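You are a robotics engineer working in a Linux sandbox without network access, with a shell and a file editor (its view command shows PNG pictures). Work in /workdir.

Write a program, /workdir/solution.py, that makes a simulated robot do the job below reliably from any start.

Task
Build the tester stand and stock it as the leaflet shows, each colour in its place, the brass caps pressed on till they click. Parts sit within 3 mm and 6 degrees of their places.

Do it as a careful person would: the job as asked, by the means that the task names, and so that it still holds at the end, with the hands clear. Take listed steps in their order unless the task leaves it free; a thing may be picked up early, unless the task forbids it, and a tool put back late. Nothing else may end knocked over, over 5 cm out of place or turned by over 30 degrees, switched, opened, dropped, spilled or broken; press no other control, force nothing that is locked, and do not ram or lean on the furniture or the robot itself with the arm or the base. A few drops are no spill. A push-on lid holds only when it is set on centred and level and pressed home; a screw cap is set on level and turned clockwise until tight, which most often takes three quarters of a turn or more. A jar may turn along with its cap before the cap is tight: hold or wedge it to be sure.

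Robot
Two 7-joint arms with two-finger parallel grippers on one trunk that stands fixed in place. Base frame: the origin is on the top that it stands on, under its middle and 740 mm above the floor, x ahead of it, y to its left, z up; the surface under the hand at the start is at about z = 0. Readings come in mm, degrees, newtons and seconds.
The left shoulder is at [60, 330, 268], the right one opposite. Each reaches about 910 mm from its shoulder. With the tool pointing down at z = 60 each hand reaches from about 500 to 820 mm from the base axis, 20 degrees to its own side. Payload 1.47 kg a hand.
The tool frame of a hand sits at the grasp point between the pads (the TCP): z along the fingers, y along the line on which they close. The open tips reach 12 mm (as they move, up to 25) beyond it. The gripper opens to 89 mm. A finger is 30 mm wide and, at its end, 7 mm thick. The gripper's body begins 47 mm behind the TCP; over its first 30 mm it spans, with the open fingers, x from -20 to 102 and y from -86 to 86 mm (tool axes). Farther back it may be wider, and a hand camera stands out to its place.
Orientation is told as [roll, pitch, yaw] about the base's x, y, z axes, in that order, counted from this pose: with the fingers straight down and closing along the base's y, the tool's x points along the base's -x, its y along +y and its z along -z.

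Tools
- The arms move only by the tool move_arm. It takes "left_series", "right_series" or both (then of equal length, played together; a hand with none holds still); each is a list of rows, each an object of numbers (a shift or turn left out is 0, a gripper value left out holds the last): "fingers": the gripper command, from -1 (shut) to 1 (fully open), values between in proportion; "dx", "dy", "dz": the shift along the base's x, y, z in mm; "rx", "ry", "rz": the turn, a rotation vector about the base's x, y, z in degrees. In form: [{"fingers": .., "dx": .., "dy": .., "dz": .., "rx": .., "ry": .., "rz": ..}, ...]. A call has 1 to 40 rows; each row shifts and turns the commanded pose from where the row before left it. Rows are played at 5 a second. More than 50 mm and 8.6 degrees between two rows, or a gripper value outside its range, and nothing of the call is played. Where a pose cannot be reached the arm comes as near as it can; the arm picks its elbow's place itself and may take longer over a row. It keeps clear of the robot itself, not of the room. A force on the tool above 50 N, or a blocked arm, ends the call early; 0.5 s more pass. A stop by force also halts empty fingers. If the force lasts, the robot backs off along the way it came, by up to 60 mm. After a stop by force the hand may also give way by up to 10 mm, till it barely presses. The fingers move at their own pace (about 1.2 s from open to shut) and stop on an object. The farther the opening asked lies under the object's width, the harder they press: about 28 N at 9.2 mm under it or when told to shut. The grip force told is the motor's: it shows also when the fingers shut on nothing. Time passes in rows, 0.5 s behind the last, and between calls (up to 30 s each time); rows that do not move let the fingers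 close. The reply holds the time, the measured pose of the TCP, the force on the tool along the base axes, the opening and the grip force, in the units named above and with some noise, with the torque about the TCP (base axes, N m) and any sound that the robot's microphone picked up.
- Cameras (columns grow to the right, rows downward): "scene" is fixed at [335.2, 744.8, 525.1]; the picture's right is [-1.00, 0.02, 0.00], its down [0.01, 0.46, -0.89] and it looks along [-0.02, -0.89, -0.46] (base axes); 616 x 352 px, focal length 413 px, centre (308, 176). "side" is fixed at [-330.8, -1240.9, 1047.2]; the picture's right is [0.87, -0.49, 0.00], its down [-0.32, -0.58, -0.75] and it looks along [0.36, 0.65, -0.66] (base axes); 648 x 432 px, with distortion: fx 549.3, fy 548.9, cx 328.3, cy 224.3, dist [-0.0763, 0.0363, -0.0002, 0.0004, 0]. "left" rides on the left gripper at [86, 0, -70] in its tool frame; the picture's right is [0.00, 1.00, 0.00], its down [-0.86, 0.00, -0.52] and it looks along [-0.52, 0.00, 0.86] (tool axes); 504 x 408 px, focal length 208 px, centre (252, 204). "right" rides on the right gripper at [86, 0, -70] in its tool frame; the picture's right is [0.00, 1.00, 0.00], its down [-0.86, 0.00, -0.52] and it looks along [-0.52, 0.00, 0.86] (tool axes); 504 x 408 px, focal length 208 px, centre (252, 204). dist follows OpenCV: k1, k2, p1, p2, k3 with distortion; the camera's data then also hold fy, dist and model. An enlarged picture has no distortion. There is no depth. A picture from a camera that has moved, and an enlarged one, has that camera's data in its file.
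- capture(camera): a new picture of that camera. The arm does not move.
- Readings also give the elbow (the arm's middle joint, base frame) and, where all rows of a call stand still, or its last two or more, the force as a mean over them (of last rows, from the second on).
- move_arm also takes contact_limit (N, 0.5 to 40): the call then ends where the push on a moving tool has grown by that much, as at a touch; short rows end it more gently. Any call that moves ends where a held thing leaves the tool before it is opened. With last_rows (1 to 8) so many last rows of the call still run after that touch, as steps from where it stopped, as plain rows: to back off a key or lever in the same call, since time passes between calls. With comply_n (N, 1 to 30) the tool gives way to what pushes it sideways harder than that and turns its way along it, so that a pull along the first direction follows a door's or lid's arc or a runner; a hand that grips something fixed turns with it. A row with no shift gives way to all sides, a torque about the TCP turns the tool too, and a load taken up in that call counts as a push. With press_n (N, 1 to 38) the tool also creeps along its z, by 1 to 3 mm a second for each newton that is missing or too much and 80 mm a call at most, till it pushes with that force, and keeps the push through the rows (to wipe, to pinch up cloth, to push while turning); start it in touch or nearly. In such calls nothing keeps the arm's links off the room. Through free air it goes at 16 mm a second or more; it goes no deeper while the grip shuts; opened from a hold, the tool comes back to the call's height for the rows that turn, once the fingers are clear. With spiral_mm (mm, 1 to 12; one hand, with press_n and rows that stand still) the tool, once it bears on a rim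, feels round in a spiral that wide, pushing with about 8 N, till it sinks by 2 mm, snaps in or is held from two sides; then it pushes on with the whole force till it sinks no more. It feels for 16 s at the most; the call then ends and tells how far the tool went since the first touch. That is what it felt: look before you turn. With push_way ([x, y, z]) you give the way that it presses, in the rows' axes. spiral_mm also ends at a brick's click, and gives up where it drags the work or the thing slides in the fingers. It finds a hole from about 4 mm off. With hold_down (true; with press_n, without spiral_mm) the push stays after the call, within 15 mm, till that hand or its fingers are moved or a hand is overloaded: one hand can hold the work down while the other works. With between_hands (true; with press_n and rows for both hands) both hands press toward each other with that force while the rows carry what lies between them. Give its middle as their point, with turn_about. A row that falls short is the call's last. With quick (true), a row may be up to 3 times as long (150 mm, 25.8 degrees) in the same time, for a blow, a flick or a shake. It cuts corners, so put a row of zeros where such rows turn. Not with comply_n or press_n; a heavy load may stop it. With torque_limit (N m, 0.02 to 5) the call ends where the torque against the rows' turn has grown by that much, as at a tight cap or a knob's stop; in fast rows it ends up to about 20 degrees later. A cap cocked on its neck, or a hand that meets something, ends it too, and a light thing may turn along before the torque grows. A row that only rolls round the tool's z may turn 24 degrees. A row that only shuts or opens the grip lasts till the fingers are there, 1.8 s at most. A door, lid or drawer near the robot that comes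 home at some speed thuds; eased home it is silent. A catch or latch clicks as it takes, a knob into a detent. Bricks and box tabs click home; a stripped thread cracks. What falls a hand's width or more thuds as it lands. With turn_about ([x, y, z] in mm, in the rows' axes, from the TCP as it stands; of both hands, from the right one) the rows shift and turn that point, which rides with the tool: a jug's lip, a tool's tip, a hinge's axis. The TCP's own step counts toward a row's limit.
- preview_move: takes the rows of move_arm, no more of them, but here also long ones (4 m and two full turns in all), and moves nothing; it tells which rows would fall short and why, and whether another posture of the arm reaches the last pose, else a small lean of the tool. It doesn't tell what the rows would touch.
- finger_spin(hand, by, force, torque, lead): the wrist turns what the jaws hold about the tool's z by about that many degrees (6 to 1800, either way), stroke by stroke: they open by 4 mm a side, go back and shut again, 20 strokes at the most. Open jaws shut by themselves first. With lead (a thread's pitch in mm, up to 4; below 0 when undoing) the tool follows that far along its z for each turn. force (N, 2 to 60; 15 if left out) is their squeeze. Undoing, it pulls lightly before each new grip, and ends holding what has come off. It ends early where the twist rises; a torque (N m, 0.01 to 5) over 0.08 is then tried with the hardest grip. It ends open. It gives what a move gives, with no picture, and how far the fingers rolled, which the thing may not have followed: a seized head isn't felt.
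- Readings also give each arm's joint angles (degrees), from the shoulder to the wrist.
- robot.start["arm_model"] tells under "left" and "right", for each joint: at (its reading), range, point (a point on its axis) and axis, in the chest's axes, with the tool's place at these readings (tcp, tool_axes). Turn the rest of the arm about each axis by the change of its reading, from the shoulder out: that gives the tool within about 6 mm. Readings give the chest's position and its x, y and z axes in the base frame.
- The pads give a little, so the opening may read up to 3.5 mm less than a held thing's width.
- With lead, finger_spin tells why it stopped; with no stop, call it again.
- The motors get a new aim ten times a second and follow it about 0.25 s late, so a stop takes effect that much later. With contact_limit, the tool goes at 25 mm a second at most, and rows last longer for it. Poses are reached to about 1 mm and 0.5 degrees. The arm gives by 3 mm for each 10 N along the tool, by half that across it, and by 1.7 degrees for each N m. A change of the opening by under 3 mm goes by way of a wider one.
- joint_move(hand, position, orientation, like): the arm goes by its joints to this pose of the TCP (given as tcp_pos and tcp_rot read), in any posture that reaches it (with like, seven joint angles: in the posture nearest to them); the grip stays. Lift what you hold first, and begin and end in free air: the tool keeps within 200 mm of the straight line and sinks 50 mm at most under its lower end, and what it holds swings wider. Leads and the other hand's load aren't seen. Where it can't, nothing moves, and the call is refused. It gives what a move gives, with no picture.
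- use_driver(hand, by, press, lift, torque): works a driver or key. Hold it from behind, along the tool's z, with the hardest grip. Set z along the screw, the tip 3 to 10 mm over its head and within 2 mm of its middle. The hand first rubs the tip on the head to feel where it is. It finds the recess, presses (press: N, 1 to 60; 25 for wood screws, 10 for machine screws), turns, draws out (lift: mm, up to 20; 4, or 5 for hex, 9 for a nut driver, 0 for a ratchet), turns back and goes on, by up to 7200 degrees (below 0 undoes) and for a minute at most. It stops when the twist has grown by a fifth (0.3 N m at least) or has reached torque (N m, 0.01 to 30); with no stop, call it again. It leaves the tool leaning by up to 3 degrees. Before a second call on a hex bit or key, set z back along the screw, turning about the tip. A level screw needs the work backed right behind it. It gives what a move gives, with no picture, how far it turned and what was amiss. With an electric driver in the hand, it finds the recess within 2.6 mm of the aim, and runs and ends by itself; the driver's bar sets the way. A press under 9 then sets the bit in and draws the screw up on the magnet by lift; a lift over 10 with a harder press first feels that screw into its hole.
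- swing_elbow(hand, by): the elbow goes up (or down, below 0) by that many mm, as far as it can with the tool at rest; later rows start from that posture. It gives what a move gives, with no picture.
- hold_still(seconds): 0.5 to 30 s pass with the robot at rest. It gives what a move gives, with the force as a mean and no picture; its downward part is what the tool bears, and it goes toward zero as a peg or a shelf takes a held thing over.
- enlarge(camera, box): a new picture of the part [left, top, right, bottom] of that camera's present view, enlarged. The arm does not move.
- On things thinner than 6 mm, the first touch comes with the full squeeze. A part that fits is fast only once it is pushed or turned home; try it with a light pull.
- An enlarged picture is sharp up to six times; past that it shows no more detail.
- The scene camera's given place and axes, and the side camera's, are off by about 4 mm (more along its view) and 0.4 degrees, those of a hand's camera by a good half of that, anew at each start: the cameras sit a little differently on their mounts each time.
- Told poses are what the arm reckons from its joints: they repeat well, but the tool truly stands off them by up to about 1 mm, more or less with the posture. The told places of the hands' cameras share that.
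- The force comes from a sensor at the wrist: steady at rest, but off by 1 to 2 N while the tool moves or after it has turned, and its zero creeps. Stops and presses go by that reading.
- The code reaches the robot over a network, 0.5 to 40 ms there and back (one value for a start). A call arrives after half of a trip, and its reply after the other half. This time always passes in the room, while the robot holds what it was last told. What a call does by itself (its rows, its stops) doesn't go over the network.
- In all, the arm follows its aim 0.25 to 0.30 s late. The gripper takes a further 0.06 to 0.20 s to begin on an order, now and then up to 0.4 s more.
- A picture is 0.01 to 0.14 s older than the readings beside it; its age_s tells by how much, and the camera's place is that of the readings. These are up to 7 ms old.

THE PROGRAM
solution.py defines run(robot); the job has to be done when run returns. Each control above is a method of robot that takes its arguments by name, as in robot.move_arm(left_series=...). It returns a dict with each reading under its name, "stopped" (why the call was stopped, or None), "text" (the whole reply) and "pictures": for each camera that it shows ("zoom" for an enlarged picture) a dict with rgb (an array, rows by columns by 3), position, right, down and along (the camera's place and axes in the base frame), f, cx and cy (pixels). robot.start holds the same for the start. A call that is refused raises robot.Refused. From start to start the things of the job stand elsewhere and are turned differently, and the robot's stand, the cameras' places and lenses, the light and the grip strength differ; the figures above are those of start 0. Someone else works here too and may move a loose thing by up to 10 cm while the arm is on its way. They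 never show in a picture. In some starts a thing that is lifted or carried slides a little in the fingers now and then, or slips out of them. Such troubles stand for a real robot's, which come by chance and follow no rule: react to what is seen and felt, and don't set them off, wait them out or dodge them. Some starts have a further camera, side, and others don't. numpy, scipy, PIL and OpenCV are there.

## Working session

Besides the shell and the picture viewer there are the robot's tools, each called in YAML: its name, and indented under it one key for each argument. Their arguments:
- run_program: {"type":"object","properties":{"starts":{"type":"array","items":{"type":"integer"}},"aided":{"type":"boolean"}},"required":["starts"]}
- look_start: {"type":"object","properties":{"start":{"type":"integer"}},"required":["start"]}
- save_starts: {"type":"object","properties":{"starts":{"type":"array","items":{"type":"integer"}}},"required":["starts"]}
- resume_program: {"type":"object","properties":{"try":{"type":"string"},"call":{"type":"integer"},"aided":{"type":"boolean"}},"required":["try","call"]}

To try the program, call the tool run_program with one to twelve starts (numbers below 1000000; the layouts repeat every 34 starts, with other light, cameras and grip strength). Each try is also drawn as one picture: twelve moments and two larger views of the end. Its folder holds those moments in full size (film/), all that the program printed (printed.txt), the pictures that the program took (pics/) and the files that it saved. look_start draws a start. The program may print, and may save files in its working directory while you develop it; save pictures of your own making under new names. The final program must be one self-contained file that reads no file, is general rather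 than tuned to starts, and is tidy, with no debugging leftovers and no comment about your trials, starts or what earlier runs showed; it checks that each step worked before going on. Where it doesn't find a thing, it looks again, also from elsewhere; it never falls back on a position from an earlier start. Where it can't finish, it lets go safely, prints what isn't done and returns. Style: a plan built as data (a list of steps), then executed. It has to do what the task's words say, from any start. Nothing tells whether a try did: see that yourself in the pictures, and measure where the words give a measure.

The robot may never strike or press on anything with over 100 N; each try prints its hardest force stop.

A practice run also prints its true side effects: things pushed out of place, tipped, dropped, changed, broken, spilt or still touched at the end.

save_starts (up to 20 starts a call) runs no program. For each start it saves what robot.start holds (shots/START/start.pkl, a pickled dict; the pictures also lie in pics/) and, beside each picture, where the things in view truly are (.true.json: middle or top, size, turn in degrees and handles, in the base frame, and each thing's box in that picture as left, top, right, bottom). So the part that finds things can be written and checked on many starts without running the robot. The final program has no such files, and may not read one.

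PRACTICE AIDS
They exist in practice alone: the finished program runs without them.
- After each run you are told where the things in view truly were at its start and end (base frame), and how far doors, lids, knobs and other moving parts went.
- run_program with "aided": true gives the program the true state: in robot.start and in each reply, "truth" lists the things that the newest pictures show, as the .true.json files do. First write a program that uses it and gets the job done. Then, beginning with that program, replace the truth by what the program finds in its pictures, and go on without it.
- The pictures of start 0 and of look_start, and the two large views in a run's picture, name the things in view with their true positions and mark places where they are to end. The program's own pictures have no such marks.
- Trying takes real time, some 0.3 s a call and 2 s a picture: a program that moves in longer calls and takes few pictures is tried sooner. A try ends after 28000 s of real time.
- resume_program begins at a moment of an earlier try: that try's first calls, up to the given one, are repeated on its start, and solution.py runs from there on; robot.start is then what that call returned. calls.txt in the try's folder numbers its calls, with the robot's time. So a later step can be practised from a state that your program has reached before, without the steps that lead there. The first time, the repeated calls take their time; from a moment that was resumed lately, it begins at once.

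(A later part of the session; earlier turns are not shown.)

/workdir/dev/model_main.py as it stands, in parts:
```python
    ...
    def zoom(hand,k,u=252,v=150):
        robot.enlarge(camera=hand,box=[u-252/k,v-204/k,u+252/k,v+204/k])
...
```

run_program:
  starts: [170,171,176,178,179,180,181,183,184,185,186,187]
  aided: false

```text
start 170: the program ran to its end; ended at 948 s after 633 calls; force stops 0; side effects: none; picture: runs/039_start170/film.png
truly, at the start (base frame, mm): tester stand base middle [292.0, -267.0, 13.0], turned -7.0 degrees; shelf cheek middle [235.0, -494.0, 49.0], turned -91.0 degrees; forked post middle [455.0, -499.0, 120.0], turned -91.0 degrees; shelf cheek middle [320.0, -496.0, 49.0], turned -91.0 degrees; forked post middle [456.0, -444.0, 120.0], turned -91.0 degrees; bottle shelf middle [274.0, -683.0, 16.0], turned 28.0 degrees; header sign middle [339.0, -551.0, 35.0], turned -1.0 degrees; purple serum tester middle [267.0, 249.0, 48.0], turned 44.0 degrees; purple cream tester middle [311.0, -96.0, 20.0], turned 43.0 degrees; purple name plate middle [331.0, -438.0, 26.0], turned -91.0 degrees; pink serum tester middle [337.0, 105.0, 57.0], turned -32.0 degrees; pink cream tester middle [261.0, -15.0, 29.0], turned -43.0 degrees; pink name plate middle [221.0, -435.0, 26.0], turned -91.0 degrees; green serum tester middle [442.0, -114.0, 48.0], turned 42.0 degrees; green cream tester middle [405.0, 253.0, 20.0], turned 35.0 degrees; green name plate middle [386.0, -439.0, 26.0], turned -91.0 degrees
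truly, at the end (base frame, mm): tester stand base middle [292.0, -267.0, 13.0], turned -7.0 degrees; shelf cheek middle [164.0, -225.0, 50.0], turned -7.0 degrees; forked post middle [409.0, -209.0, 121.0], turned 173.0 degrees; shelf cheek middle [426.0, -256.0, 50.0], turned -7.0 degrees; forked post middle [190.0, -184.0, 121.0], turned 174.0 degrees; bottle shelf middle [296.0, -240.0, 80.0], turned 173.0 degrees; header sign middle [300.0, -197.0, 192.0], turned 173.0 degrees; purple serum tester middle [204.0, -229.0, 123.0], turned 89.0 degrees; purple cream tester middle [196.0, -287.0, 30.0], turned -10.0 degrees; purple name plate middle [192.0, -327.0, 27.0], turned -7.0 degrees; pink serum tester middle [265.0, -236.0, 123.0], turned -177.0 degrees; pink cream tester middle [257.0, -294.0, 30.0], turned -107.0 degrees; pink name plate middle [253.0, -334.0, 27.0], turned 173.0 degrees; green serum tester middle [326.0, -243.0, 123.0], turned 2.0 degrees; green cream tester middle [319.0, -303.0, 30.0], turned -8.0 degrees; green name plate middle [315.0, -342.0, 27.0], turned -7.0 degrees
The stand is built and stocked.

start 171: the program ran to its end; ended at 867 s after 547 calls; force stops 0; side effects: none; picture: runs/039_start171/film.png
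truly, at the start (base frame, mm): tester stand base middle [280.0, -220.0, 13.0], turned -90.0 degrees; shelf cheek middle [240.0, -495.0, 49.0], turned -90.0 degrees; forked post middle [460.0, -495.0, 120.0], turned -90.0 degrees; shelf cheek middle [325.0, -495.0, 49.0], turned -90.0 degrees; forked post middle [460.0, -440.0, 120.0], turned -90.0 degrees; bottle shelf middle [402.0, -681.0, 16.0], turned 14.0 degrees; header sign middle [345.0, -550.0, 35.0], turned 0.0 degrees; purple serum tester middle [117.0, 65.0, 48.0], turned -59.0 degrees; purple cream tester middle [142.0, -38.0, 20.0], turned 125.0 degrees; purple name plate middle [335.0, -437.0, 26.0], turned -90.0 degrees; pink serum tester middle [330.0, 288.0, 48.0], turned -73.0 degrees; pink cream tester middle [406.0, -26.0, 29.0], turned -19.0 degrees; pink name plate middle [225.0, -437.0, 26.0], turned -90.0 degrees; green serum tester middle [66.0, -88.0, 48.0], turned 1.0 degrees; green cream tester middle [347.0, 157.0, 29.0], turned -104.0 degrees; green name plate middle [390.0, -437.0, 26.0], turned -90.0 degrees
truly, at the end (base frame, mm): tester stand base middle [280.0, -220.0, 13.0], turned -90.0 degrees; shelf cheek middle [306.0, -352.0, 50.0], turned -90.0 degrees; forked post middle [350.0, -330.0, 121.0], turned -90.0 degrees; shelf cheek middle [306.0, -88.0, 50.0], turned -90.0 degrees; forked post middle [350.0, -110.0, 121.0], turned -90.0 degrees; bottle shelf middle [307.0, -220.0, 80.0], turned 90.0 degrees; header sign middle [351.0, -220.0, 192.0], turned -90.0 degrees; purple serum tester middle [307.0, -126.0, 123.0], turned 88.0 degrees; purple cream tester middle [248.0, -126.0, 30.0], turned -46.0 degrees; purple name plate middle [208.0, -127.0, 27.0], turned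 -90.0 degrees; pink serum tester middle [307.0, -189.0, 123.0], turned -18.0 degrees; pink cream tester middle [248.0, -189.0, 30.0], turned 136.0 degrees; pink name plate middle [208.0, -189.0, 27.0], turned -90.0 degrees; green serum tester middle [307.0, -251.0, 123.0], turned -39.0 degrees; green cream tester middle [249.0, -251.0, 30.0], turned 146.0 degrees; green name plate middle [208.0, -251.0, 27.0], turned -90.0 degrees
The stand is built and stocked.

start 176: the program ran to its end; ended at 858 s after 534 calls; force stops 0; side effects: none; picture: runs/039_start176/film.png
truly, at the start (base frame, mm): tester stand base middle [274.0, -233.0, 13.0], turned -93.0 degrees; shelf cheek middle [240.0, -495.0, 49.0], turned -90.0 degrees; forked post middle [460.0, -495.0, 120.0], turned -90.0 degrees; shelf cheek middle [325.0, -495.0, 49.0], turned -90.0 degrees; forked post middle [460.0, -440.0, 120.0], turned -90.0 degrees; bottle shelf middle [367.0, -616.0, 19.0], turned 6.0 degrees; header sign middle [345.0, -550.0, 35.0], turned 0.0 degrees; purple serum tester middle [233.0, 51.0, 57.0], turned -100.0 degrees; purple cream tester middle [137.0, 196.0, 20.0], turned 65.0 degrees; purple name plate middle [335.0, -437.0, 26.0], turned -90.0 degrees; pink serum tester middle [98.0, 126.0, 48.0], turned -89.0 degrees; pink cream tester middle [121.0, -29.0, 20.0], turned 167.0 degrees; pink name plate middle [225.0, -437.0, 26.0], turned -90.0 degrees; green serum tester middle [416.0, -166.0, 48.0], turned -36.0 degrees; green cream tester middle [302.0, 29.0, 29.0], turned -22.0 degrees; green name plate middle [390.0, -437.0, 26.0], turned -90.0 degrees
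truly, at the end (base frame, mm): tester stand base middle [274.0, -233.0, 13.0], turned -93.0 degrees; shelf cheek middle [292.0, -366.0, 50.0], turned -93.0 degrees; forked post middle [337.0, -346.0, 121.0], turned -93.0 degrees; shelf cheek middle [308.0, -102.0, 50.0], turned -93.0 degrees; forked post middle [350.0, -126.0, 121.0], turned 87.0 degrees; bottle shelf middle [300.0, -234.0, 80.0], turned 87.0 degrees; header sign middle [344.0, -237.0, 192.0], turned -93.0 degrees; purple serum tester middle [306.0, -141.0, 123.0], turned -61.0 degrees; purple cream tester middle [248.0, -138.0, 30.0], turned -125.0 degrees; purple name plate middle [207.0, -135.0, 27.0], turned -93.0 degrees; pink serum tester middle [303.0, -202.0, 123.0], turned -88.0 degrees; pink cream tester middle [244.0, -200.0, 30.0], turned -46.0 degrees; pink name plate middle [204.0, -197.0, 27.0], turned 87.0 degrees; green serum tester middle [299.0, -265.0, 123.0], turned -19.0 degrees; green cream tester middle [241.0, -262.0, 30.0], turned 56.0 degrees; green name plate middle [200.0, -259.0, 27.0], turned -93.0 degrees
The stand is built and stocked.

start 178: the program ran to its end; ended at 947 s after 618 calls; force stops 0; side effects: none; picture: runs/039_start178/film.png
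truly, at the start (base frame, mm): tester stand base middle [270.0, 184.0, 13.0], turned -93.0 degrees; shelf cheek middle [240.0, -95.0, 49.0], turned -90.0 degrees; forked post middle [460.0, -95.0, 120.0], turned -90.0 degrees; shelf cheek middle [325.0, -95.0, 49.0], turned -90.0 degrees; forked post middle [460.0, -40.0, 120.0], turned -90.0 degrees; bottle shelf middle [434.0, -328.0, 10.0], turned -16.0 degrees; header sign middle [345.0, -150.0, 35.0], turned 0.0 degrees; purple serum tester middle [223.0, 407.0, 57.0], turned 136.0 degrees; purple cream tester middle [141.0, 555.0, 20.0], turned 37.0 degrees; purple name plate middle [335.0, -37.0, 26.0], turned -90.0 degrees; pink serum tester middle [405.0, 202.0, 48.0], turned -149.0 degrees; pink cream tester middle [378.0, 519.0, 29.0], turned -105.0 degrees; pink name plate middle [225.0, -37.0, 26.0], turned -90.0 degrees; green serum tester middle [472.0, 678.0, 48.0], turned 175.0 degrees; green cream tester middle [237.0, 509.0, 29.0], turned 116.0 degrees; green name plate middle [390.0, -37.0, 26.0], turned -90.0 degrees
truly, at the end (base frame, mm): tester stand base middle [270.0, 184.0, 13.0], turned -93.0 degrees; shelf cheek middle [289.0, 50.0, 50.0], turned 87.0 degrees; forked post middle [333.0, 70.0, 121.0], turned 86.0 degrees; shelf cheek middle [304.0, 314.0, 50.0], turned -93.0 degrees; forked post middle [347.0, 290.0, 121.0], turned -93.0 degrees; bottle shelf middle [297.0, 182.0, 80.0], turned -93.0 degrees; header sign middle [341.0, 179.0, 192.0], turned -94.0 degrees; purple serum tester middle [303.0, 275.0, 123.0], turned 95.0 degrees; purple cream tester middle [244.0, 278.0, 30.0], turned -61.0 degrees; purple name plate middle [204.0, 281.0, 27.0], turned -94.0 degrees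; pink serum tester middle [299.0, 213.0, 123.0], turned -113.0 degrees; pink cream tester middle [240.0, 217.0, 30.0], turned 133.0 degrees; pink name plate middle [201.0, 219.0, 27.0], turned -94.0 degrees; green serum tester middle [295.0, 152.0, 123.0], turned 66.0 degrees; green cream tester middle [237.0, 155.0, 30.0], turned -38.0 degrees; green name plate middle [197.0, 158.0, 27.0], turned -93.0 degrees
green cream jar at +31 mm: the green cream jar is not where it was
The stand is built and stocked.

start 179: the program ran to its end; ended at 1032 s after 604 calls; force stops 0; side effects: none; picture: runs/039_start179/film.png
truly, at the start (base frame, mm): tester stand base middle [276.0, -108.0, 13.0], turned -90.0 degrees; shelf cheek middle [240.0, -395.0, 49.0], turned -90.0 degrees; forked post middle [460.0, -395.0, 120.0], turned -90.0 degrees; shelf cheek middle [325.0, -395.0, 49.0], turned -90.0 degrees; forked post middle [460.0, -340.0, 120.0], turned -90.0 degrees; bottle shelf middle [311.0, -556.0, 17.0], turned 10.0 degrees; header sign middle [345.0, -450.0, 35.0], turned 0.0 degrees; purple serum tester middle [542.0, -120.0, 48.0], turned -170.0 degrees; purple cream tester middle [276.0, 359.0, 20.0], turned 49.0 degrees; purple name plate middle [335.0, -337.0, 26.0], turned -90.0 degrees; pink serum tester middle [364.0, 369.0, 15.0], turned -175.0 degrees; pink cream tester middle [46.0, 88.0, 20.0], turned -21.0 degrees; pink name plate middle [225.0, -337.0, 26.0], turned -90.0 degrees; green serum tester middle [317.0, 205.0, 57.0], turned -65.0 degrees; green cream tester middle [439.0, 20.0, 20.0], turned -129.0 degrees; green name plate middle [390.0, -337.0, 26.0], turned -90.0 degrees
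truly, at the end (base frame, mm): tester stand base middle [276.0, -108.0, 13.0], turned -90.0 degrees; shelf cheek middle [301.0, -241.0, 50.0], turned 90.0 degrees; forked post middle [347.0, 1.0, 121.0], turned -91.0 degrees; shelf cheek middle [303.0, 23.0, 50.0], turned 90.0 degrees; forked post middle [345.0, -219.0, 121.0], turned 89.0 degrees; bottle shelf middle [303.0, -109.0, 80.0], turned 90.0 degrees; header sign middle [346.0, -110.0, 192.0], turned 90.0 degrees; purple serum tester middle [304.0, -16.0, 123.0], turned -98.0 degrees; purple cream tester middle [245.0, -16.0, 30.0], turned -56.0 degrees; purple name plate middle [204.0, -14.0, 27.0], turned 90.0 degrees; pink serum tester middle [303.0, -78.0, 123.0], turned -111.0 degrees; pink cream tester middle [244.0, -77.0, 30.0], turned 132.0 degrees; pink name plate middle [204.0, -76.0, 27.0], turned 90.0 degrees; green serum tester middle [303.0, -141.0, 123.0], turned 57.0 degrees; green cream tester middle [243.0, -139.0, 30.0], turned -29.0 degrees; green name plate middle [204.0, -138.0, 27.0], turned -91.0 degrees
shelf at +0 mm: the shelf slipped out of the fingers
The stand is built and stocked.

start 180: the program ran to its end; ended at 1109 s after 674 calls; force stops 0; side effects: none; picture: runs/039_start180/film.png
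truly, at the start (base frame, mm): tester stand base middle [280.0, -120.0, 13.0], turned -90.0 degrees; shelf cheek middle [249.0, -395.0, 49.0], turned -92.0 degrees; forked post middle [468.0, -401.0, 120.0], turned -92.0 degrees; shelf cheek middle [333.0, -397.0, 49.0], turned -92.0 degrees; forked post middle [470.0, -346.0, 120.0], turned -92.0 degrees; bottle shelf middle [441.0, -579.0, 17.0], turned -144.0 degrees; header sign middle [352.0, -453.0, 35.0], turned -2.0 degrees; purple serum tester middle [146.0, 35.0, 48.0], turned 159.0 degrees; purple cream tester middle [209.0, 131.0, 29.0], turned 26.0 degrees; purple name plate middle [345.0, -340.0, 26.0], turned -92.0 degrees; pink serum tester middle [406.0, 352.0, 48.0], turned -70.0 degrees; pink cream tester middle [434.0, 22.0, 20.0], turned 178.0 degrees; pink name plate middle [235.0, -337.0, 26.0], turned -92.0 degrees; green serum tester middle [417.0, -179.0, 48.0], turned 24.0 degrees; green cream tester middle [363.0, 280.0, 29.0], turned -173.0 degrees; green name plate middle [400.0, -341.0, 26.0], turned -92.0 degrees
truly, at the end (base frame, mm): tester stand base middle [280.0, -120.0, 13.0], turned -90.0 degrees; shelf cheek middle [306.0, -252.0, 50.0], turned -90.0 degrees; forked post middle [350.0, -230.0, 121.0], turned -90.0 degrees; shelf cheek middle [306.0, 12.0, 50.0], turned 90.0 degrees; forked post middle [350.0, -10.0, 121.0], turned -90.0 degrees; bottle shelf middle [307.0, -120.0, 80.0], turned 90.0 degrees; header sign middle [350.0, -119.0, 192.0], turned -90.0 degrees; purple serum tester middle [307.0, -27.0, 123.0], turned 86.0 degrees; purple cream tester middle [248.0, -27.0, 30.0], turned 44.0 degrees; purple name plate middle [208.0, -27.0, 27.0], turned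 90.0 degrees; pink serum tester middle [308.0, -89.0, 123.0], turned 152.0 degrees; pink cream tester middle [248.0, -89.0, 30.0], turned -24.0 degrees; pink name plate middle [208.0, -89.0, 27.0], turned 90.0 degrees; green serum tester middle [307.0, -151.0, 123.0], turned -134.0 degrees; green cream tester middle [248.0, -151.0, 30.0], turned -28.0 degrees; green name plate middle [208.0, -151.0, 27.0], turned -90.0 degrees
yellow serum bottle at +93 mm: the yellow serum bottle slipped out of the fingers
The stand is built and stocked.

start 181: the program ran to its end; ended at 1047 s after 614 calls; force stops 0; side effects: none; picture: runs/039_start181/film.png
truly, at the start (base frame, mm): tester stand base middle [506.0, -273.0, 13.0], turned -9.0 degrees; shelf cheek middle [237.0, -498.0, 49.0], turned -89.0 degrees; forked post middle [457.0, -494.0, 120.0], turned -89.0 degrees; shelf cheek middle [322.0, -497.0, 49.0], turned -89.0 degrees; forked post middle [456.0, -439.0, 120.0], turned -89.0 degrees; bottle shelf middle [240.0, -691.0, 15.0], turned -28.0 degrees; header sign middle [343.0, -551.0, 35.0], turned 1.0 degrees; purple serum tester middle [396.0, 86.0, 57.0], turned 14.0 degrees; purple cream tester middle [147.0, 81.0, 20.0], turned -19.0 degrees; purple name plate middle [331.0, -438.0, 26.0], turned -89.0 degrees; pink serum tester middle [485.0, 172.0, 43.0], turned -24.0 degrees; pink cream tester middle [154.0, -131.0, 20.0], turned -139.0 degrees; pink name plate middle [221.0, -441.0, 26.0], turned -89.0 degrees; green serum tester middle [249.0, 138.0, 57.0], turned -123.0 degrees; green cream tester middle [364.0, 140.0, 29.0], turned 12.0 degrees; green name plate middle [386.0, -437.0, 26.0], turned -89.0 degrees
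truly, at the end (base frame, mm): tester stand base middle [506.0, -273.0, 13.0], turned -9.0 degrees; shelf cheek middle [641.0, -269.0, 50.0], turned 171.0 degrees; forked post middle [626.0, -221.0, 121.0], turned 171.0 degrees; shelf cheek middle [380.0, -227.0, 50.0], turned -9.0 degrees; forked post middle [409.0, -187.0, 121.0], turned -9.0 degrees; bottle shelf middle [511.0, -248.0, 80.0], turned -9.0 degrees; header sign middle [518.0, -204.0, 192.0], turned 171.0 degrees; purple serum tester middle [419.0, -233.0, 123.0], turned 171.0 degrees; purple cream tester middle [410.0, -290.0, 30.0], turned -115.0 degrees; purple name plate middle [403.0, -330.0, 27.0], turned -9.0 degrees; pink serum tester middle [480.0, -243.0, 123.0], turned -113.0 degrees; pink cream tester middle [471.0, -300.0, 30.0], turned 71.0 degrees; pink name plate middle [465.0, -339.0, 27.0], turned -9.0 degrees; green serum tester middle [541.0, -253.0, 123.0], turned 75.0 degrees; green cream tester middle [532.0, -309.0, 30.0], turned -85.0 degrees; green name plate middle [526.0, -350.0, 27.0], turned -9.0 degrees
green serum bottle at +31 mm: the green serum bottle slipped out of the fingers
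yellow cream jar at +93 mm: the yellow cream jar slipped out of the fingers
The stand is built and stocked.

start 183: the program ran to its end; ended at 1121 s after 618 calls; force stops 0; side effects: none; picture: runs/039_start183/film.png
truly, at the start (base frame, mm): tester stand base middle [280.0, -120.0, 13.0], turned -90.0 degrees; shelf cheek middle [240.0, -395.0, 49.0], turned -90.0 degrees; forked post middle [460.0, -395.0, 120.0], turned -90.0 degrees; shelf cheek middle [325.0, -395.0, 49.0], turned -90.0 degrees; forked post middle [460.0, -340.0, 120.0], turned -90.0 degrees; bottle shelf middle [222.0, -618.0, 10.0], turned 167.0 degrees; header sign middle [345.0, -450.0, 35.0], turned 0.0 degrees; purple serum tester middle [448.0, -35.0, 48.0], turned -140.0 degrees; purple cream tester middle [271.0, 316.0, 25.0], turned -169.0 degrees; purple name plate middle [335.0, -337.0, 26.0], turned -90.0 degrees; pink serum tester middle [360.0, 281.0, 57.0], turned -26.0 degrees; pink cream tester middle [381.0, 355.0, 20.0], turned -22.0 degrees; pink name plate middle [225.0, -337.0, 26.0], turned -90.0 degrees; green serum tester middle [237.0, 200.0, 57.0], turned -26.0 degrees; green cream tester middle [131.0, 125.0, 20.0], turned 148.0 degrees; green name plate middle [390.0, -337.0, 26.0], turned -90.0 degrees
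truly, at the end (base frame, mm): tester stand base middle [280.0, -120.0, 13.0], turned -90.0 degrees; shelf cheek middle [306.0, -252.0, 50.0], turned 90.0 degrees; forked post middle [350.0, -9.0, 121.0], turned 90.0 degrees; shelf cheek middle [306.0, 12.0, 50.0], turned 90.0 degrees; forked post middle [350.0, -230.0, 121.0], turned -89.0 degrees; bottle shelf middle [307.0, -120.0, 80.0], turned 90.0 degrees; header sign middle [351.0, -119.0, 192.0], turned 90.0 degrees; purple serum tester middle [307.0, -27.0, 123.0], turned 100.0 degrees; purple cream tester middle [248.0, -28.0, 30.0], turned 36.0 degrees; purple name plate middle [208.0, -26.0, 27.0], turned 90.0 degrees; pink serum tester middle [307.0, -89.0, 123.0], turned -118.0 degrees; pink cream tester middle [248.0, -89.0, 30.0], turned -180.0 degrees; pink name plate middle [208.0, -89.0, 27.0], turned 90.0 degrees; green serum tester middle [307.0, -150.0, 123.0], turned -83.0 degrees; green cream tester middle [248.0, -151.0, 30.0], turned 27.0 degrees; green name plate middle [208.0, -151.0, 27.0], turned -90.0 degrees
yellow serum bottle at +93 mm: there is no way to take the part
yellow serum bottle at +93 mm: the yellow serum bottle has moved
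yellow serum bottle at +93 mm: the yellow serum bottle is not where it was
The stand is built and stocked.

start 184: the program ran to its end; ended at 1014 s after 598 calls; force stops 0; side effects: none; picture: runs/039_start184/film.png
truly, at the start (base frame, mm): tester stand base middle [265.0, -124.0, 13.0], turned -92.0 degrees; shelf cheek middle [240.0, -395.0, 49.0], turned -90.0 degrees; forked post middle [460.0, -395.0, 120.0], turned -90.0 degrees; shelf cheek middle [325.0, -395.0, 49.0], turned -90.0 degrees; forked post middle [460.0, -340.0, 120.0], turned -90.0 degrees; bottle shelf middle [406.0, -556.0, 17.0], turned 172.0 degrees; header sign middle [345.0, -450.0, 35.0], turned 0.0 degrees; purple serum tester middle [362.0, 354.0, 48.0], turned -124.0 degrees; purple cream tester middle [412.0, 175.0, 29.0], turned -117.0 degrees; purple name plate middle [335.0, -337.0, 26.0], turned -90.0 degrees; pink serum tester middle [353.0, 252.0, 57.0], turned -122.0 degrees; pink cream tester middle [333.0, 127.0, 29.0], turned -97.0 degrees; pink name plate middle [225.0, -337.0, 26.0], turned -90.0 degrees; green serum tester middle [119.0, 209.0, 48.0], turned -31.0 degrees; green cream tester middle [249.0, 367.0, 20.0], turned -136.0 degrees; green name plate middle [390.0, -337.0, 26.0], turned -90.0 degrees
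truly, at the end (base frame, mm): tester stand base middle [265.0, -124.0, 13.0], turned -92.0 degrees; shelf cheek middle [286.0, -257.0, 50.0], turned 88.0 degrees; forked post middle [340.0, -17.0, 121.0], turned 88.0 degrees; shelf cheek middle [297.0, 7.0, 50.0], turned 88.0 degrees; forked post middle [330.0, -236.0, 121.0], turned 88.0 degrees; bottle shelf middle [292.0, -126.0, 80.0], turned 88.0 degrees; header sign middle [335.0, -126.0, 192.0], turned -92.0 degrees; purple serum tester middle [296.0, -33.0, 123.0], turned -9.0 degrees; purple cream tester middle [236.0, -30.0, 30.0], turned 138.0 degrees; purple name plate middle [197.0, -28.0, 27.0], turned 88.0 degrees; pink serum tester middle [294.0, -95.0, 123.0], turned -108.0 degrees; pink cream tester middle [234.0, -92.0, 30.0], turned 56.0 degrees; pink name plate middle [194.0, -90.0, 27.0], turned 87.0 degrees; green serum tester middle [291.0, -156.0, 123.0], turned 59.0 degrees; green cream tester middle [232.0, -154.0, 30.0], turned 8.0 degrees; green name plate middle [192.0, -152.0, 27.0], turned -92.0 degrees
shelf at +0 mm: the shelf slipped out of the fingers
pink serum bottle at -31 mm: the pink serum bottle slipped out of the fingers
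The stand is built and stocked.

start 185: the program ran to its end; ended at 889 s after 572 calls; force stops 0; side effects: none; picture: runs/039_start185/film.png
truly, at the start (base frame, mm): tester stand base middle [280.0, -20.0, 13.0], turned -90.0 degrees; shelf cheek middle [240.0, -295.0, 49.0], turned -90.0 degrees; forked post middle [460.0, -295.0, 120.0], turned -90.0 degrees; shelf cheek middle [325.0, -295.0, 49.0], turned -90.0 degrees; forked post middle [460.0, -240.0, 120.0], turned -90.0 degrees; bottle shelf middle [420.0, -447.0, 19.0], turned -160.0 degrees; header sign middle [345.0, -350.0, 35.0], turned 0.0 degrees; purple serum tester middle [117.0, 95.0, 48.0], turned 15.0 degrees; purple cream tester middle [327.0, 355.0, 29.0], turned -110.0 degrees; purple name plate middle [335.0, -237.0, 26.0], turned -90.0 degrees; pink serum tester middle [410.0, 247.0, 57.0], turned 117.0 degrees; pink cream tester middle [146.0, 274.0, 20.0], turned -89.0 degrees; pink name plate middle [225.0, -237.0, 26.0], turned -90.0 degrees; green serum tester middle [425.0, -31.0, 48.0], turned 133.0 degrees; green cream tester middle [318.0, 226.0, 29.0], turned -124.0 degrees; green name plate middle [390.0, -237.0, 26.0], turned -90.0 degrees
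truly, at the end (base frame, mm): tester stand base middle [280.0, -20.0, 13.0], turned -90.0 degrees; shelf cheek middle [306.0, -152.0, 50.0], turned -90.0 degrees; forked post middle [350.0, 90.0, 121.0], turned -90.0 degrees; shelf cheek middle [306.0, 112.0, 50.0], turned -90.0 degrees; forked post middle [350.0, -130.0, 121.0], turned -90.0 degrees; bottle shelf middle [307.0, -20.0, 80.0], turned 90.0 degrees; header sign middle [350.0, -21.0, 192.0], turned 90.0 degrees; purple serum tester middle [307.0, 73.0, 123.0], turned 33.0 degrees; purple cream tester middle [249.0, 73.0, 30.0], turned -153.0 degrees; purple name plate middle [208.0, 73.0, 27.0], turned -90.0 degrees; pink serum tester middle [307.0, 12.0, 123.0], turned 123.0 degrees; pink cream tester middle [248.0, 11.0, 30.0], turned 140.0 degrees; pink name plate middle [208.0, 11.0, 27.0], turned 90.0 degrees; green serum tester middle [307.0, -51.0, 123.0], turned 62.0 degrees; green cream tester middle [248.0, -51.0, 30.0], turned 23.0 degrees; green name plate middle [208.0, -51.0, 27.0], turned -90.0 degrees
The stand is built and stocked.

start 186: the program ran to its end; ended at 1003 s after 613 calls; force stops 0; side effects: none; picture: runs/039_start186/film.png
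truly, at the start (base frame, mm): tester stand base middle [276.0, -86.0, 13.0], turned -90.0 degrees; shelf cheek middle [240.0, -345.0, 49.0], turned -90.0 degrees; forked post middle [460.0, -345.0, 120.0], turned -90.0 degrees; shelf cheek middle [325.0, -345.0, 49.0], turned -90.0 degrees; forked post middle [460.0, -290.0, 120.0], turned -90.0 degrees; bottle shelf middle [288.0, -453.0, 19.0], turned -178.0 degrees; header sign middle [345.0, -400.0, 35.0], turned 0.0 degrees; purple serum tester middle [130.0, 113.0, 48.0], turned -82.0 degrees; purple cream tester middle [157.0, 283.0, 20.0], turned 36.0 degrees; purple name plate middle [335.0, -287.0, 26.0], turned -90.0 degrees; pink serum tester middle [209.0, 155.0, 57.0], turned -134.0 degrees; pink cream tester middle [294.0, 471.0, 20.0], turned 12.0 degrees; pink name plate middle [225.0, -287.0, 26.0], turned -90.0 degrees; green serum tester middle [428.0, -183.0, 48.0], turned 148.0 degrees; green cream tester middle [108.0, 51.0, 20.0], turned -164.0 degrees; green name plate middle [390.0, -287.0, 26.0], turned -90.0 degrees
truly, at the end (base frame, mm): tester stand base middle [276.0, -86.0, 13.0], turned -90.0 degrees; shelf cheek middle [302.0, -218.0, 50.0], turned 90.0 degrees; forked post middle [346.0, -196.0, 121.0], turned 90.0 degrees; shelf cheek middle [302.0, 46.0, 50.0], turned -90.0 degrees; forked post middle [346.0, 24.0, 121.0], turned -90.0 degrees; bottle shelf middle [302.0, -85.0, 80.0], turned 90.0 degrees; header sign middle [346.0, -86.0, 192.0], turned -90.0 degrees; purple serum tester middle [302.0, 8.0, 123.0], turned 22.0 degrees; purple cream tester middle [244.0, 8.0, 30.0], turned -119.0 degrees; purple name plate middle [204.0, 7.0, 27.0], turned -90.0 degrees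; pink serum tester middle [303.0, -55.0, 123.0], turned -49.0 degrees; pink cream tester middle [244.0, -55.0, 30.0], turned -172.0 degrees; pink name plate middle [204.0, -55.0, 27.0], turned 90.0 degrees; green serum tester middle [303.0, -116.0, 123.0], turned 39.0 degrees; green cream tester middle [243.0, -117.0, 30.0], turned 40.0 degrees; green name plate middle [203.0, -117.0, 27.0], turned -90.0 degrees
brass cap at +110 mm: the brass cap is not where it was
The stand is built and stocked.

start 187: the program ran to its end; ended at 987 s after 603 calls; force stops 0; side effects: none; picture: runs/039_start187/film.png
truly, at the start (base frame, mm): tester stand base middle [433.0, -158.0, 13.0], turned -177.0 degrees; shelf cheek middle [256.0, -404.0, 49.0], turned -87.0 degrees; forked post middle [476.0, -393.0, 120.0], turned -87.0 degrees; shelf cheek middle [341.0, -399.0, 49.0], turned -87.0 degrees; forked post middle [473.0, -338.0, 120.0], turned -87.0 degrees; bottle shelf middle [416.0, -553.0, 18.0], turned -161.0 degrees; header sign middle [363.0, -453.0, 35.0], turned 3.0 degrees; purple serum tester middle [302.0, 10.0, 48.0], turned 180.0 degrees; purple cream tester middle [433.0, 261.0, 29.0], turned -128.0 degrees; purple name plate middle [348.0, -341.0, 26.0], turned -87.0 degrees; pink serum tester middle [141.0, 140.0, 48.0], turned 74.0 degrees; pink name plate middle [238.0, -346.0, 26.0], turned -87.0 degrees; green serum tester middle [127.0, -2.0, 48.0], turned -5.0 degrees; green cream tester middle [439.0, 52.0, 25.0], turned 157.0 degrees; green name plate middle [403.0, -338.0, 26.0], turned -87.0 degrees; yellow serum tester middle [278.0, 234.0, 57.0], turned -173.0 degrees
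truly, at the end (base frame, mm): tester stand base middle [433.0, -158.0, 13.0], turned -177.0 degrees; shelf cheek middle [303.0, -191.0, 50.0], turned 3.0 degrees; forked post middle [327.0, -234.0, 121.0], turned -177.0 degrees; shelf cheek middle [566.0, -176.0, 50.0], turned -177.0 degrees; forked post middle [547.0, -221.0, 121.0], turned 3.0 degrees; bottle shelf middle [435.0, -183.0, 80.0], turned 3.0 degrees; header sign middle [437.0, -227.0, 192.0], turned -177.0 degrees; purple serum tester middle [528.0, -178.0, 123.0], turned 22.0 degrees; purple cream tester middle [524.0, -121.0, 30.0], turned 105.0 degrees; purple name plate middle [522.0, -80.0, 27.0], turned -176.0 degrees; pink serum tester middle [467.0, -181.0, 123.0], turned 55.0 degrees; pink cream tester middle [462.0, -124.0, 30.0], turned 94.0 degrees; pink name plate middle [460.0, -84.0, 27.0], turned 3.0 degrees; green serum tester middle [404.0, -185.0, 123.0], turned 35.0 degrees; green cream tester middle [400.0, -128.0, 30.0], turned 158.0 degrees; green name plate middle [398.0, -87.0, 27.0], turned -177.0 degrees
yellow cream jar at +93 mm: the yellow cream jar slipped out of the fingers
The stand is built and stocked.
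```

```bash
cd /workdir && cat /tmp/sheet.py; ls runs/039_start170 runs/039_start170/film; ls runs/039_start170/pics | tail -12
```

```text
import sys,glob,re,json,os
from PIL import Image,ImageDraw
run=sys.argv[1]; lo,hi=map(int,sys.argv[2:4]); kinds=sys.argv[4] if len(sys.argv)>4 else ''
fs=sorted(glob.glob(f'runs/{run}/pics/*.png'),key=lambda f:int(os.path.basename(f).split('_')[0]))
sel=[f for f in fs if lo<=int(os.path.basename(f).split('_')[0])<=hi and kinds in f]
print([os.path.basename(f) for f in sel])
n=len(sel); cols=5; W,H=380,308
out=Image.new('RGB',(cols*W,((n+cols-1)//cols)*H))
for i,f in enumerate(sel):
    im=Image.open(f).convert('RGB').resize((W,H),Image.LANCZOS)
    im=im.point(lambda v:int(255*(v/255)**0.7))
    ImageDraw.Draw(im).text((4,4),os.path.basename(f),fill=(255,255,0))
    out.paste(im,((i%cols)*W,(i//cols)*H))
out.save('m.png')
runs/039_start170:
calls.txt
film
film.png
pics
printed.txt
solution.py

runs/039_start170/film:
00_0s.png
01_30s.png
02_99s.png
03_127s.png
04_184s.png
05_229s.png
06_319s.png
07_399s.png
08_557s.png
09_687s.png
10_894s.png
11_948s.png
670_left.json
670_left.png
671_zoom.json
671_zoom.png
675_zoom.json
675_zoom.png
677_zoom.json
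677_zoom.png
680_zoom.json
680_zoom.png
682_zoom.json
682_zoom.png
```

View /workdir/runs/039_start183/film.png

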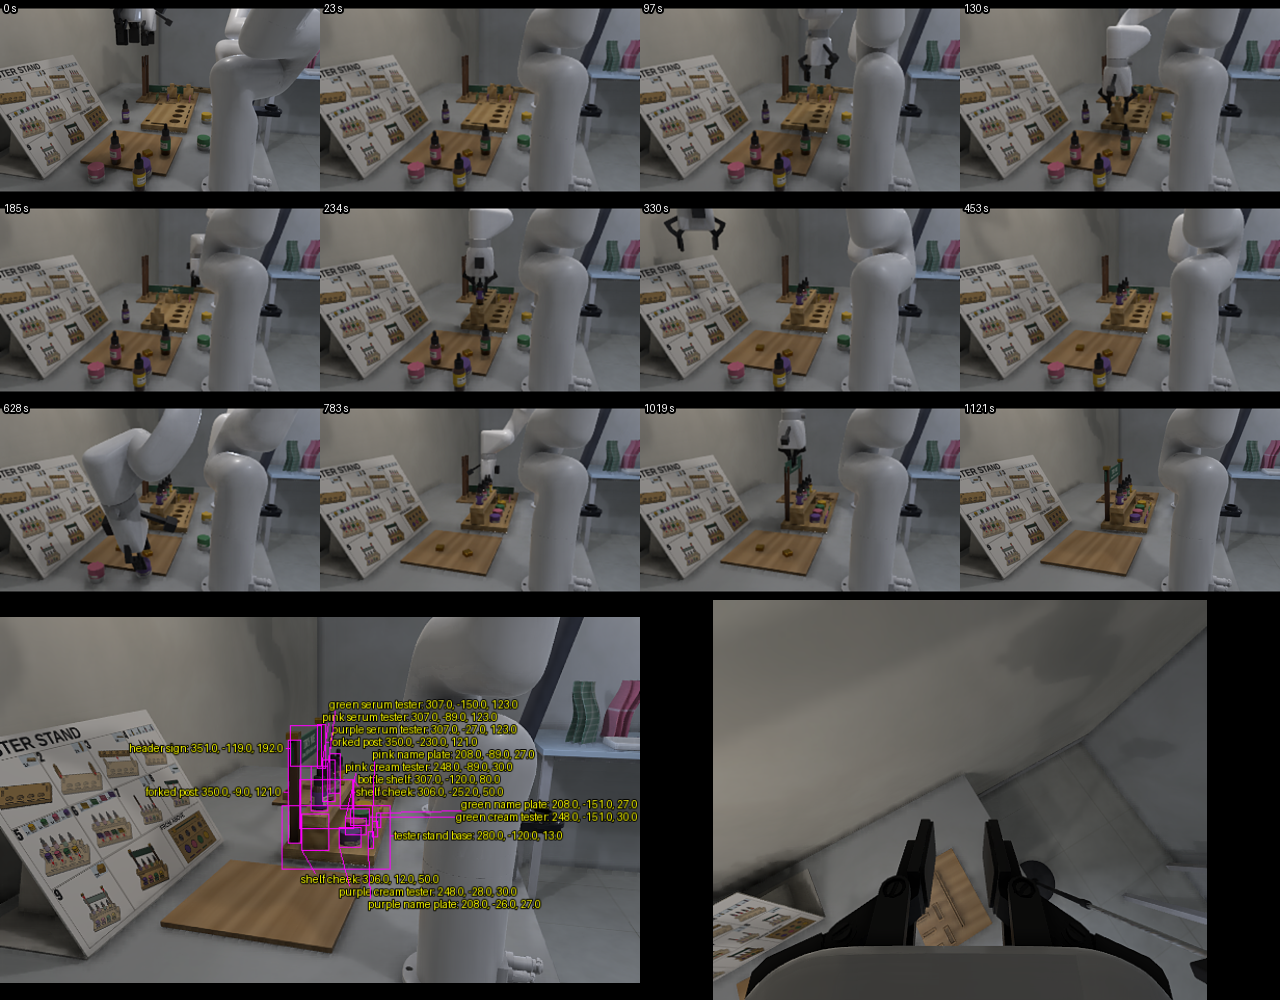

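```bash
cd /workdir && cat > /tmp/ends.py <<'E'
import sys,glob,os
from PIL import Image,ImageDraw
run=sys.argv[1]; starts=sys.argv[3:]; name=sys.argv[2]
W,H=440,356
out=Image.new('RGB',(4*W,len(starts)*H))
for r,s in enumerate(starts):
    fs=sorted(glob.glob(f'runs/{run}_start{s}/pics/*zoom.png'),key=lambda f:int(os.path.basename(f).split('_')[0]))[-4:]
    for i,f in enumerate(fs):
        im=Image.open(f).convert('RGB'); im.thumbnail((W,H),Image.LANCZOS)
        im=im.point(lambda v:int(255*(v/255)**0.7))
        ImageDraw.Draw(im).text((4,4),f'{s} '+os.path.basename(f),fill=(255,255,0))
        out.paste(im,(i*W,r*H))
out.save(name)
E
python3 /tmp/ends.py 039 e1.png 170 171 176 178; python3 /tmp/ends.py 039 e2.png 179 180 181 183; python3 /tmp/ends.py 039 e3.png 184 185 186 187
```

```text
(no output)
```

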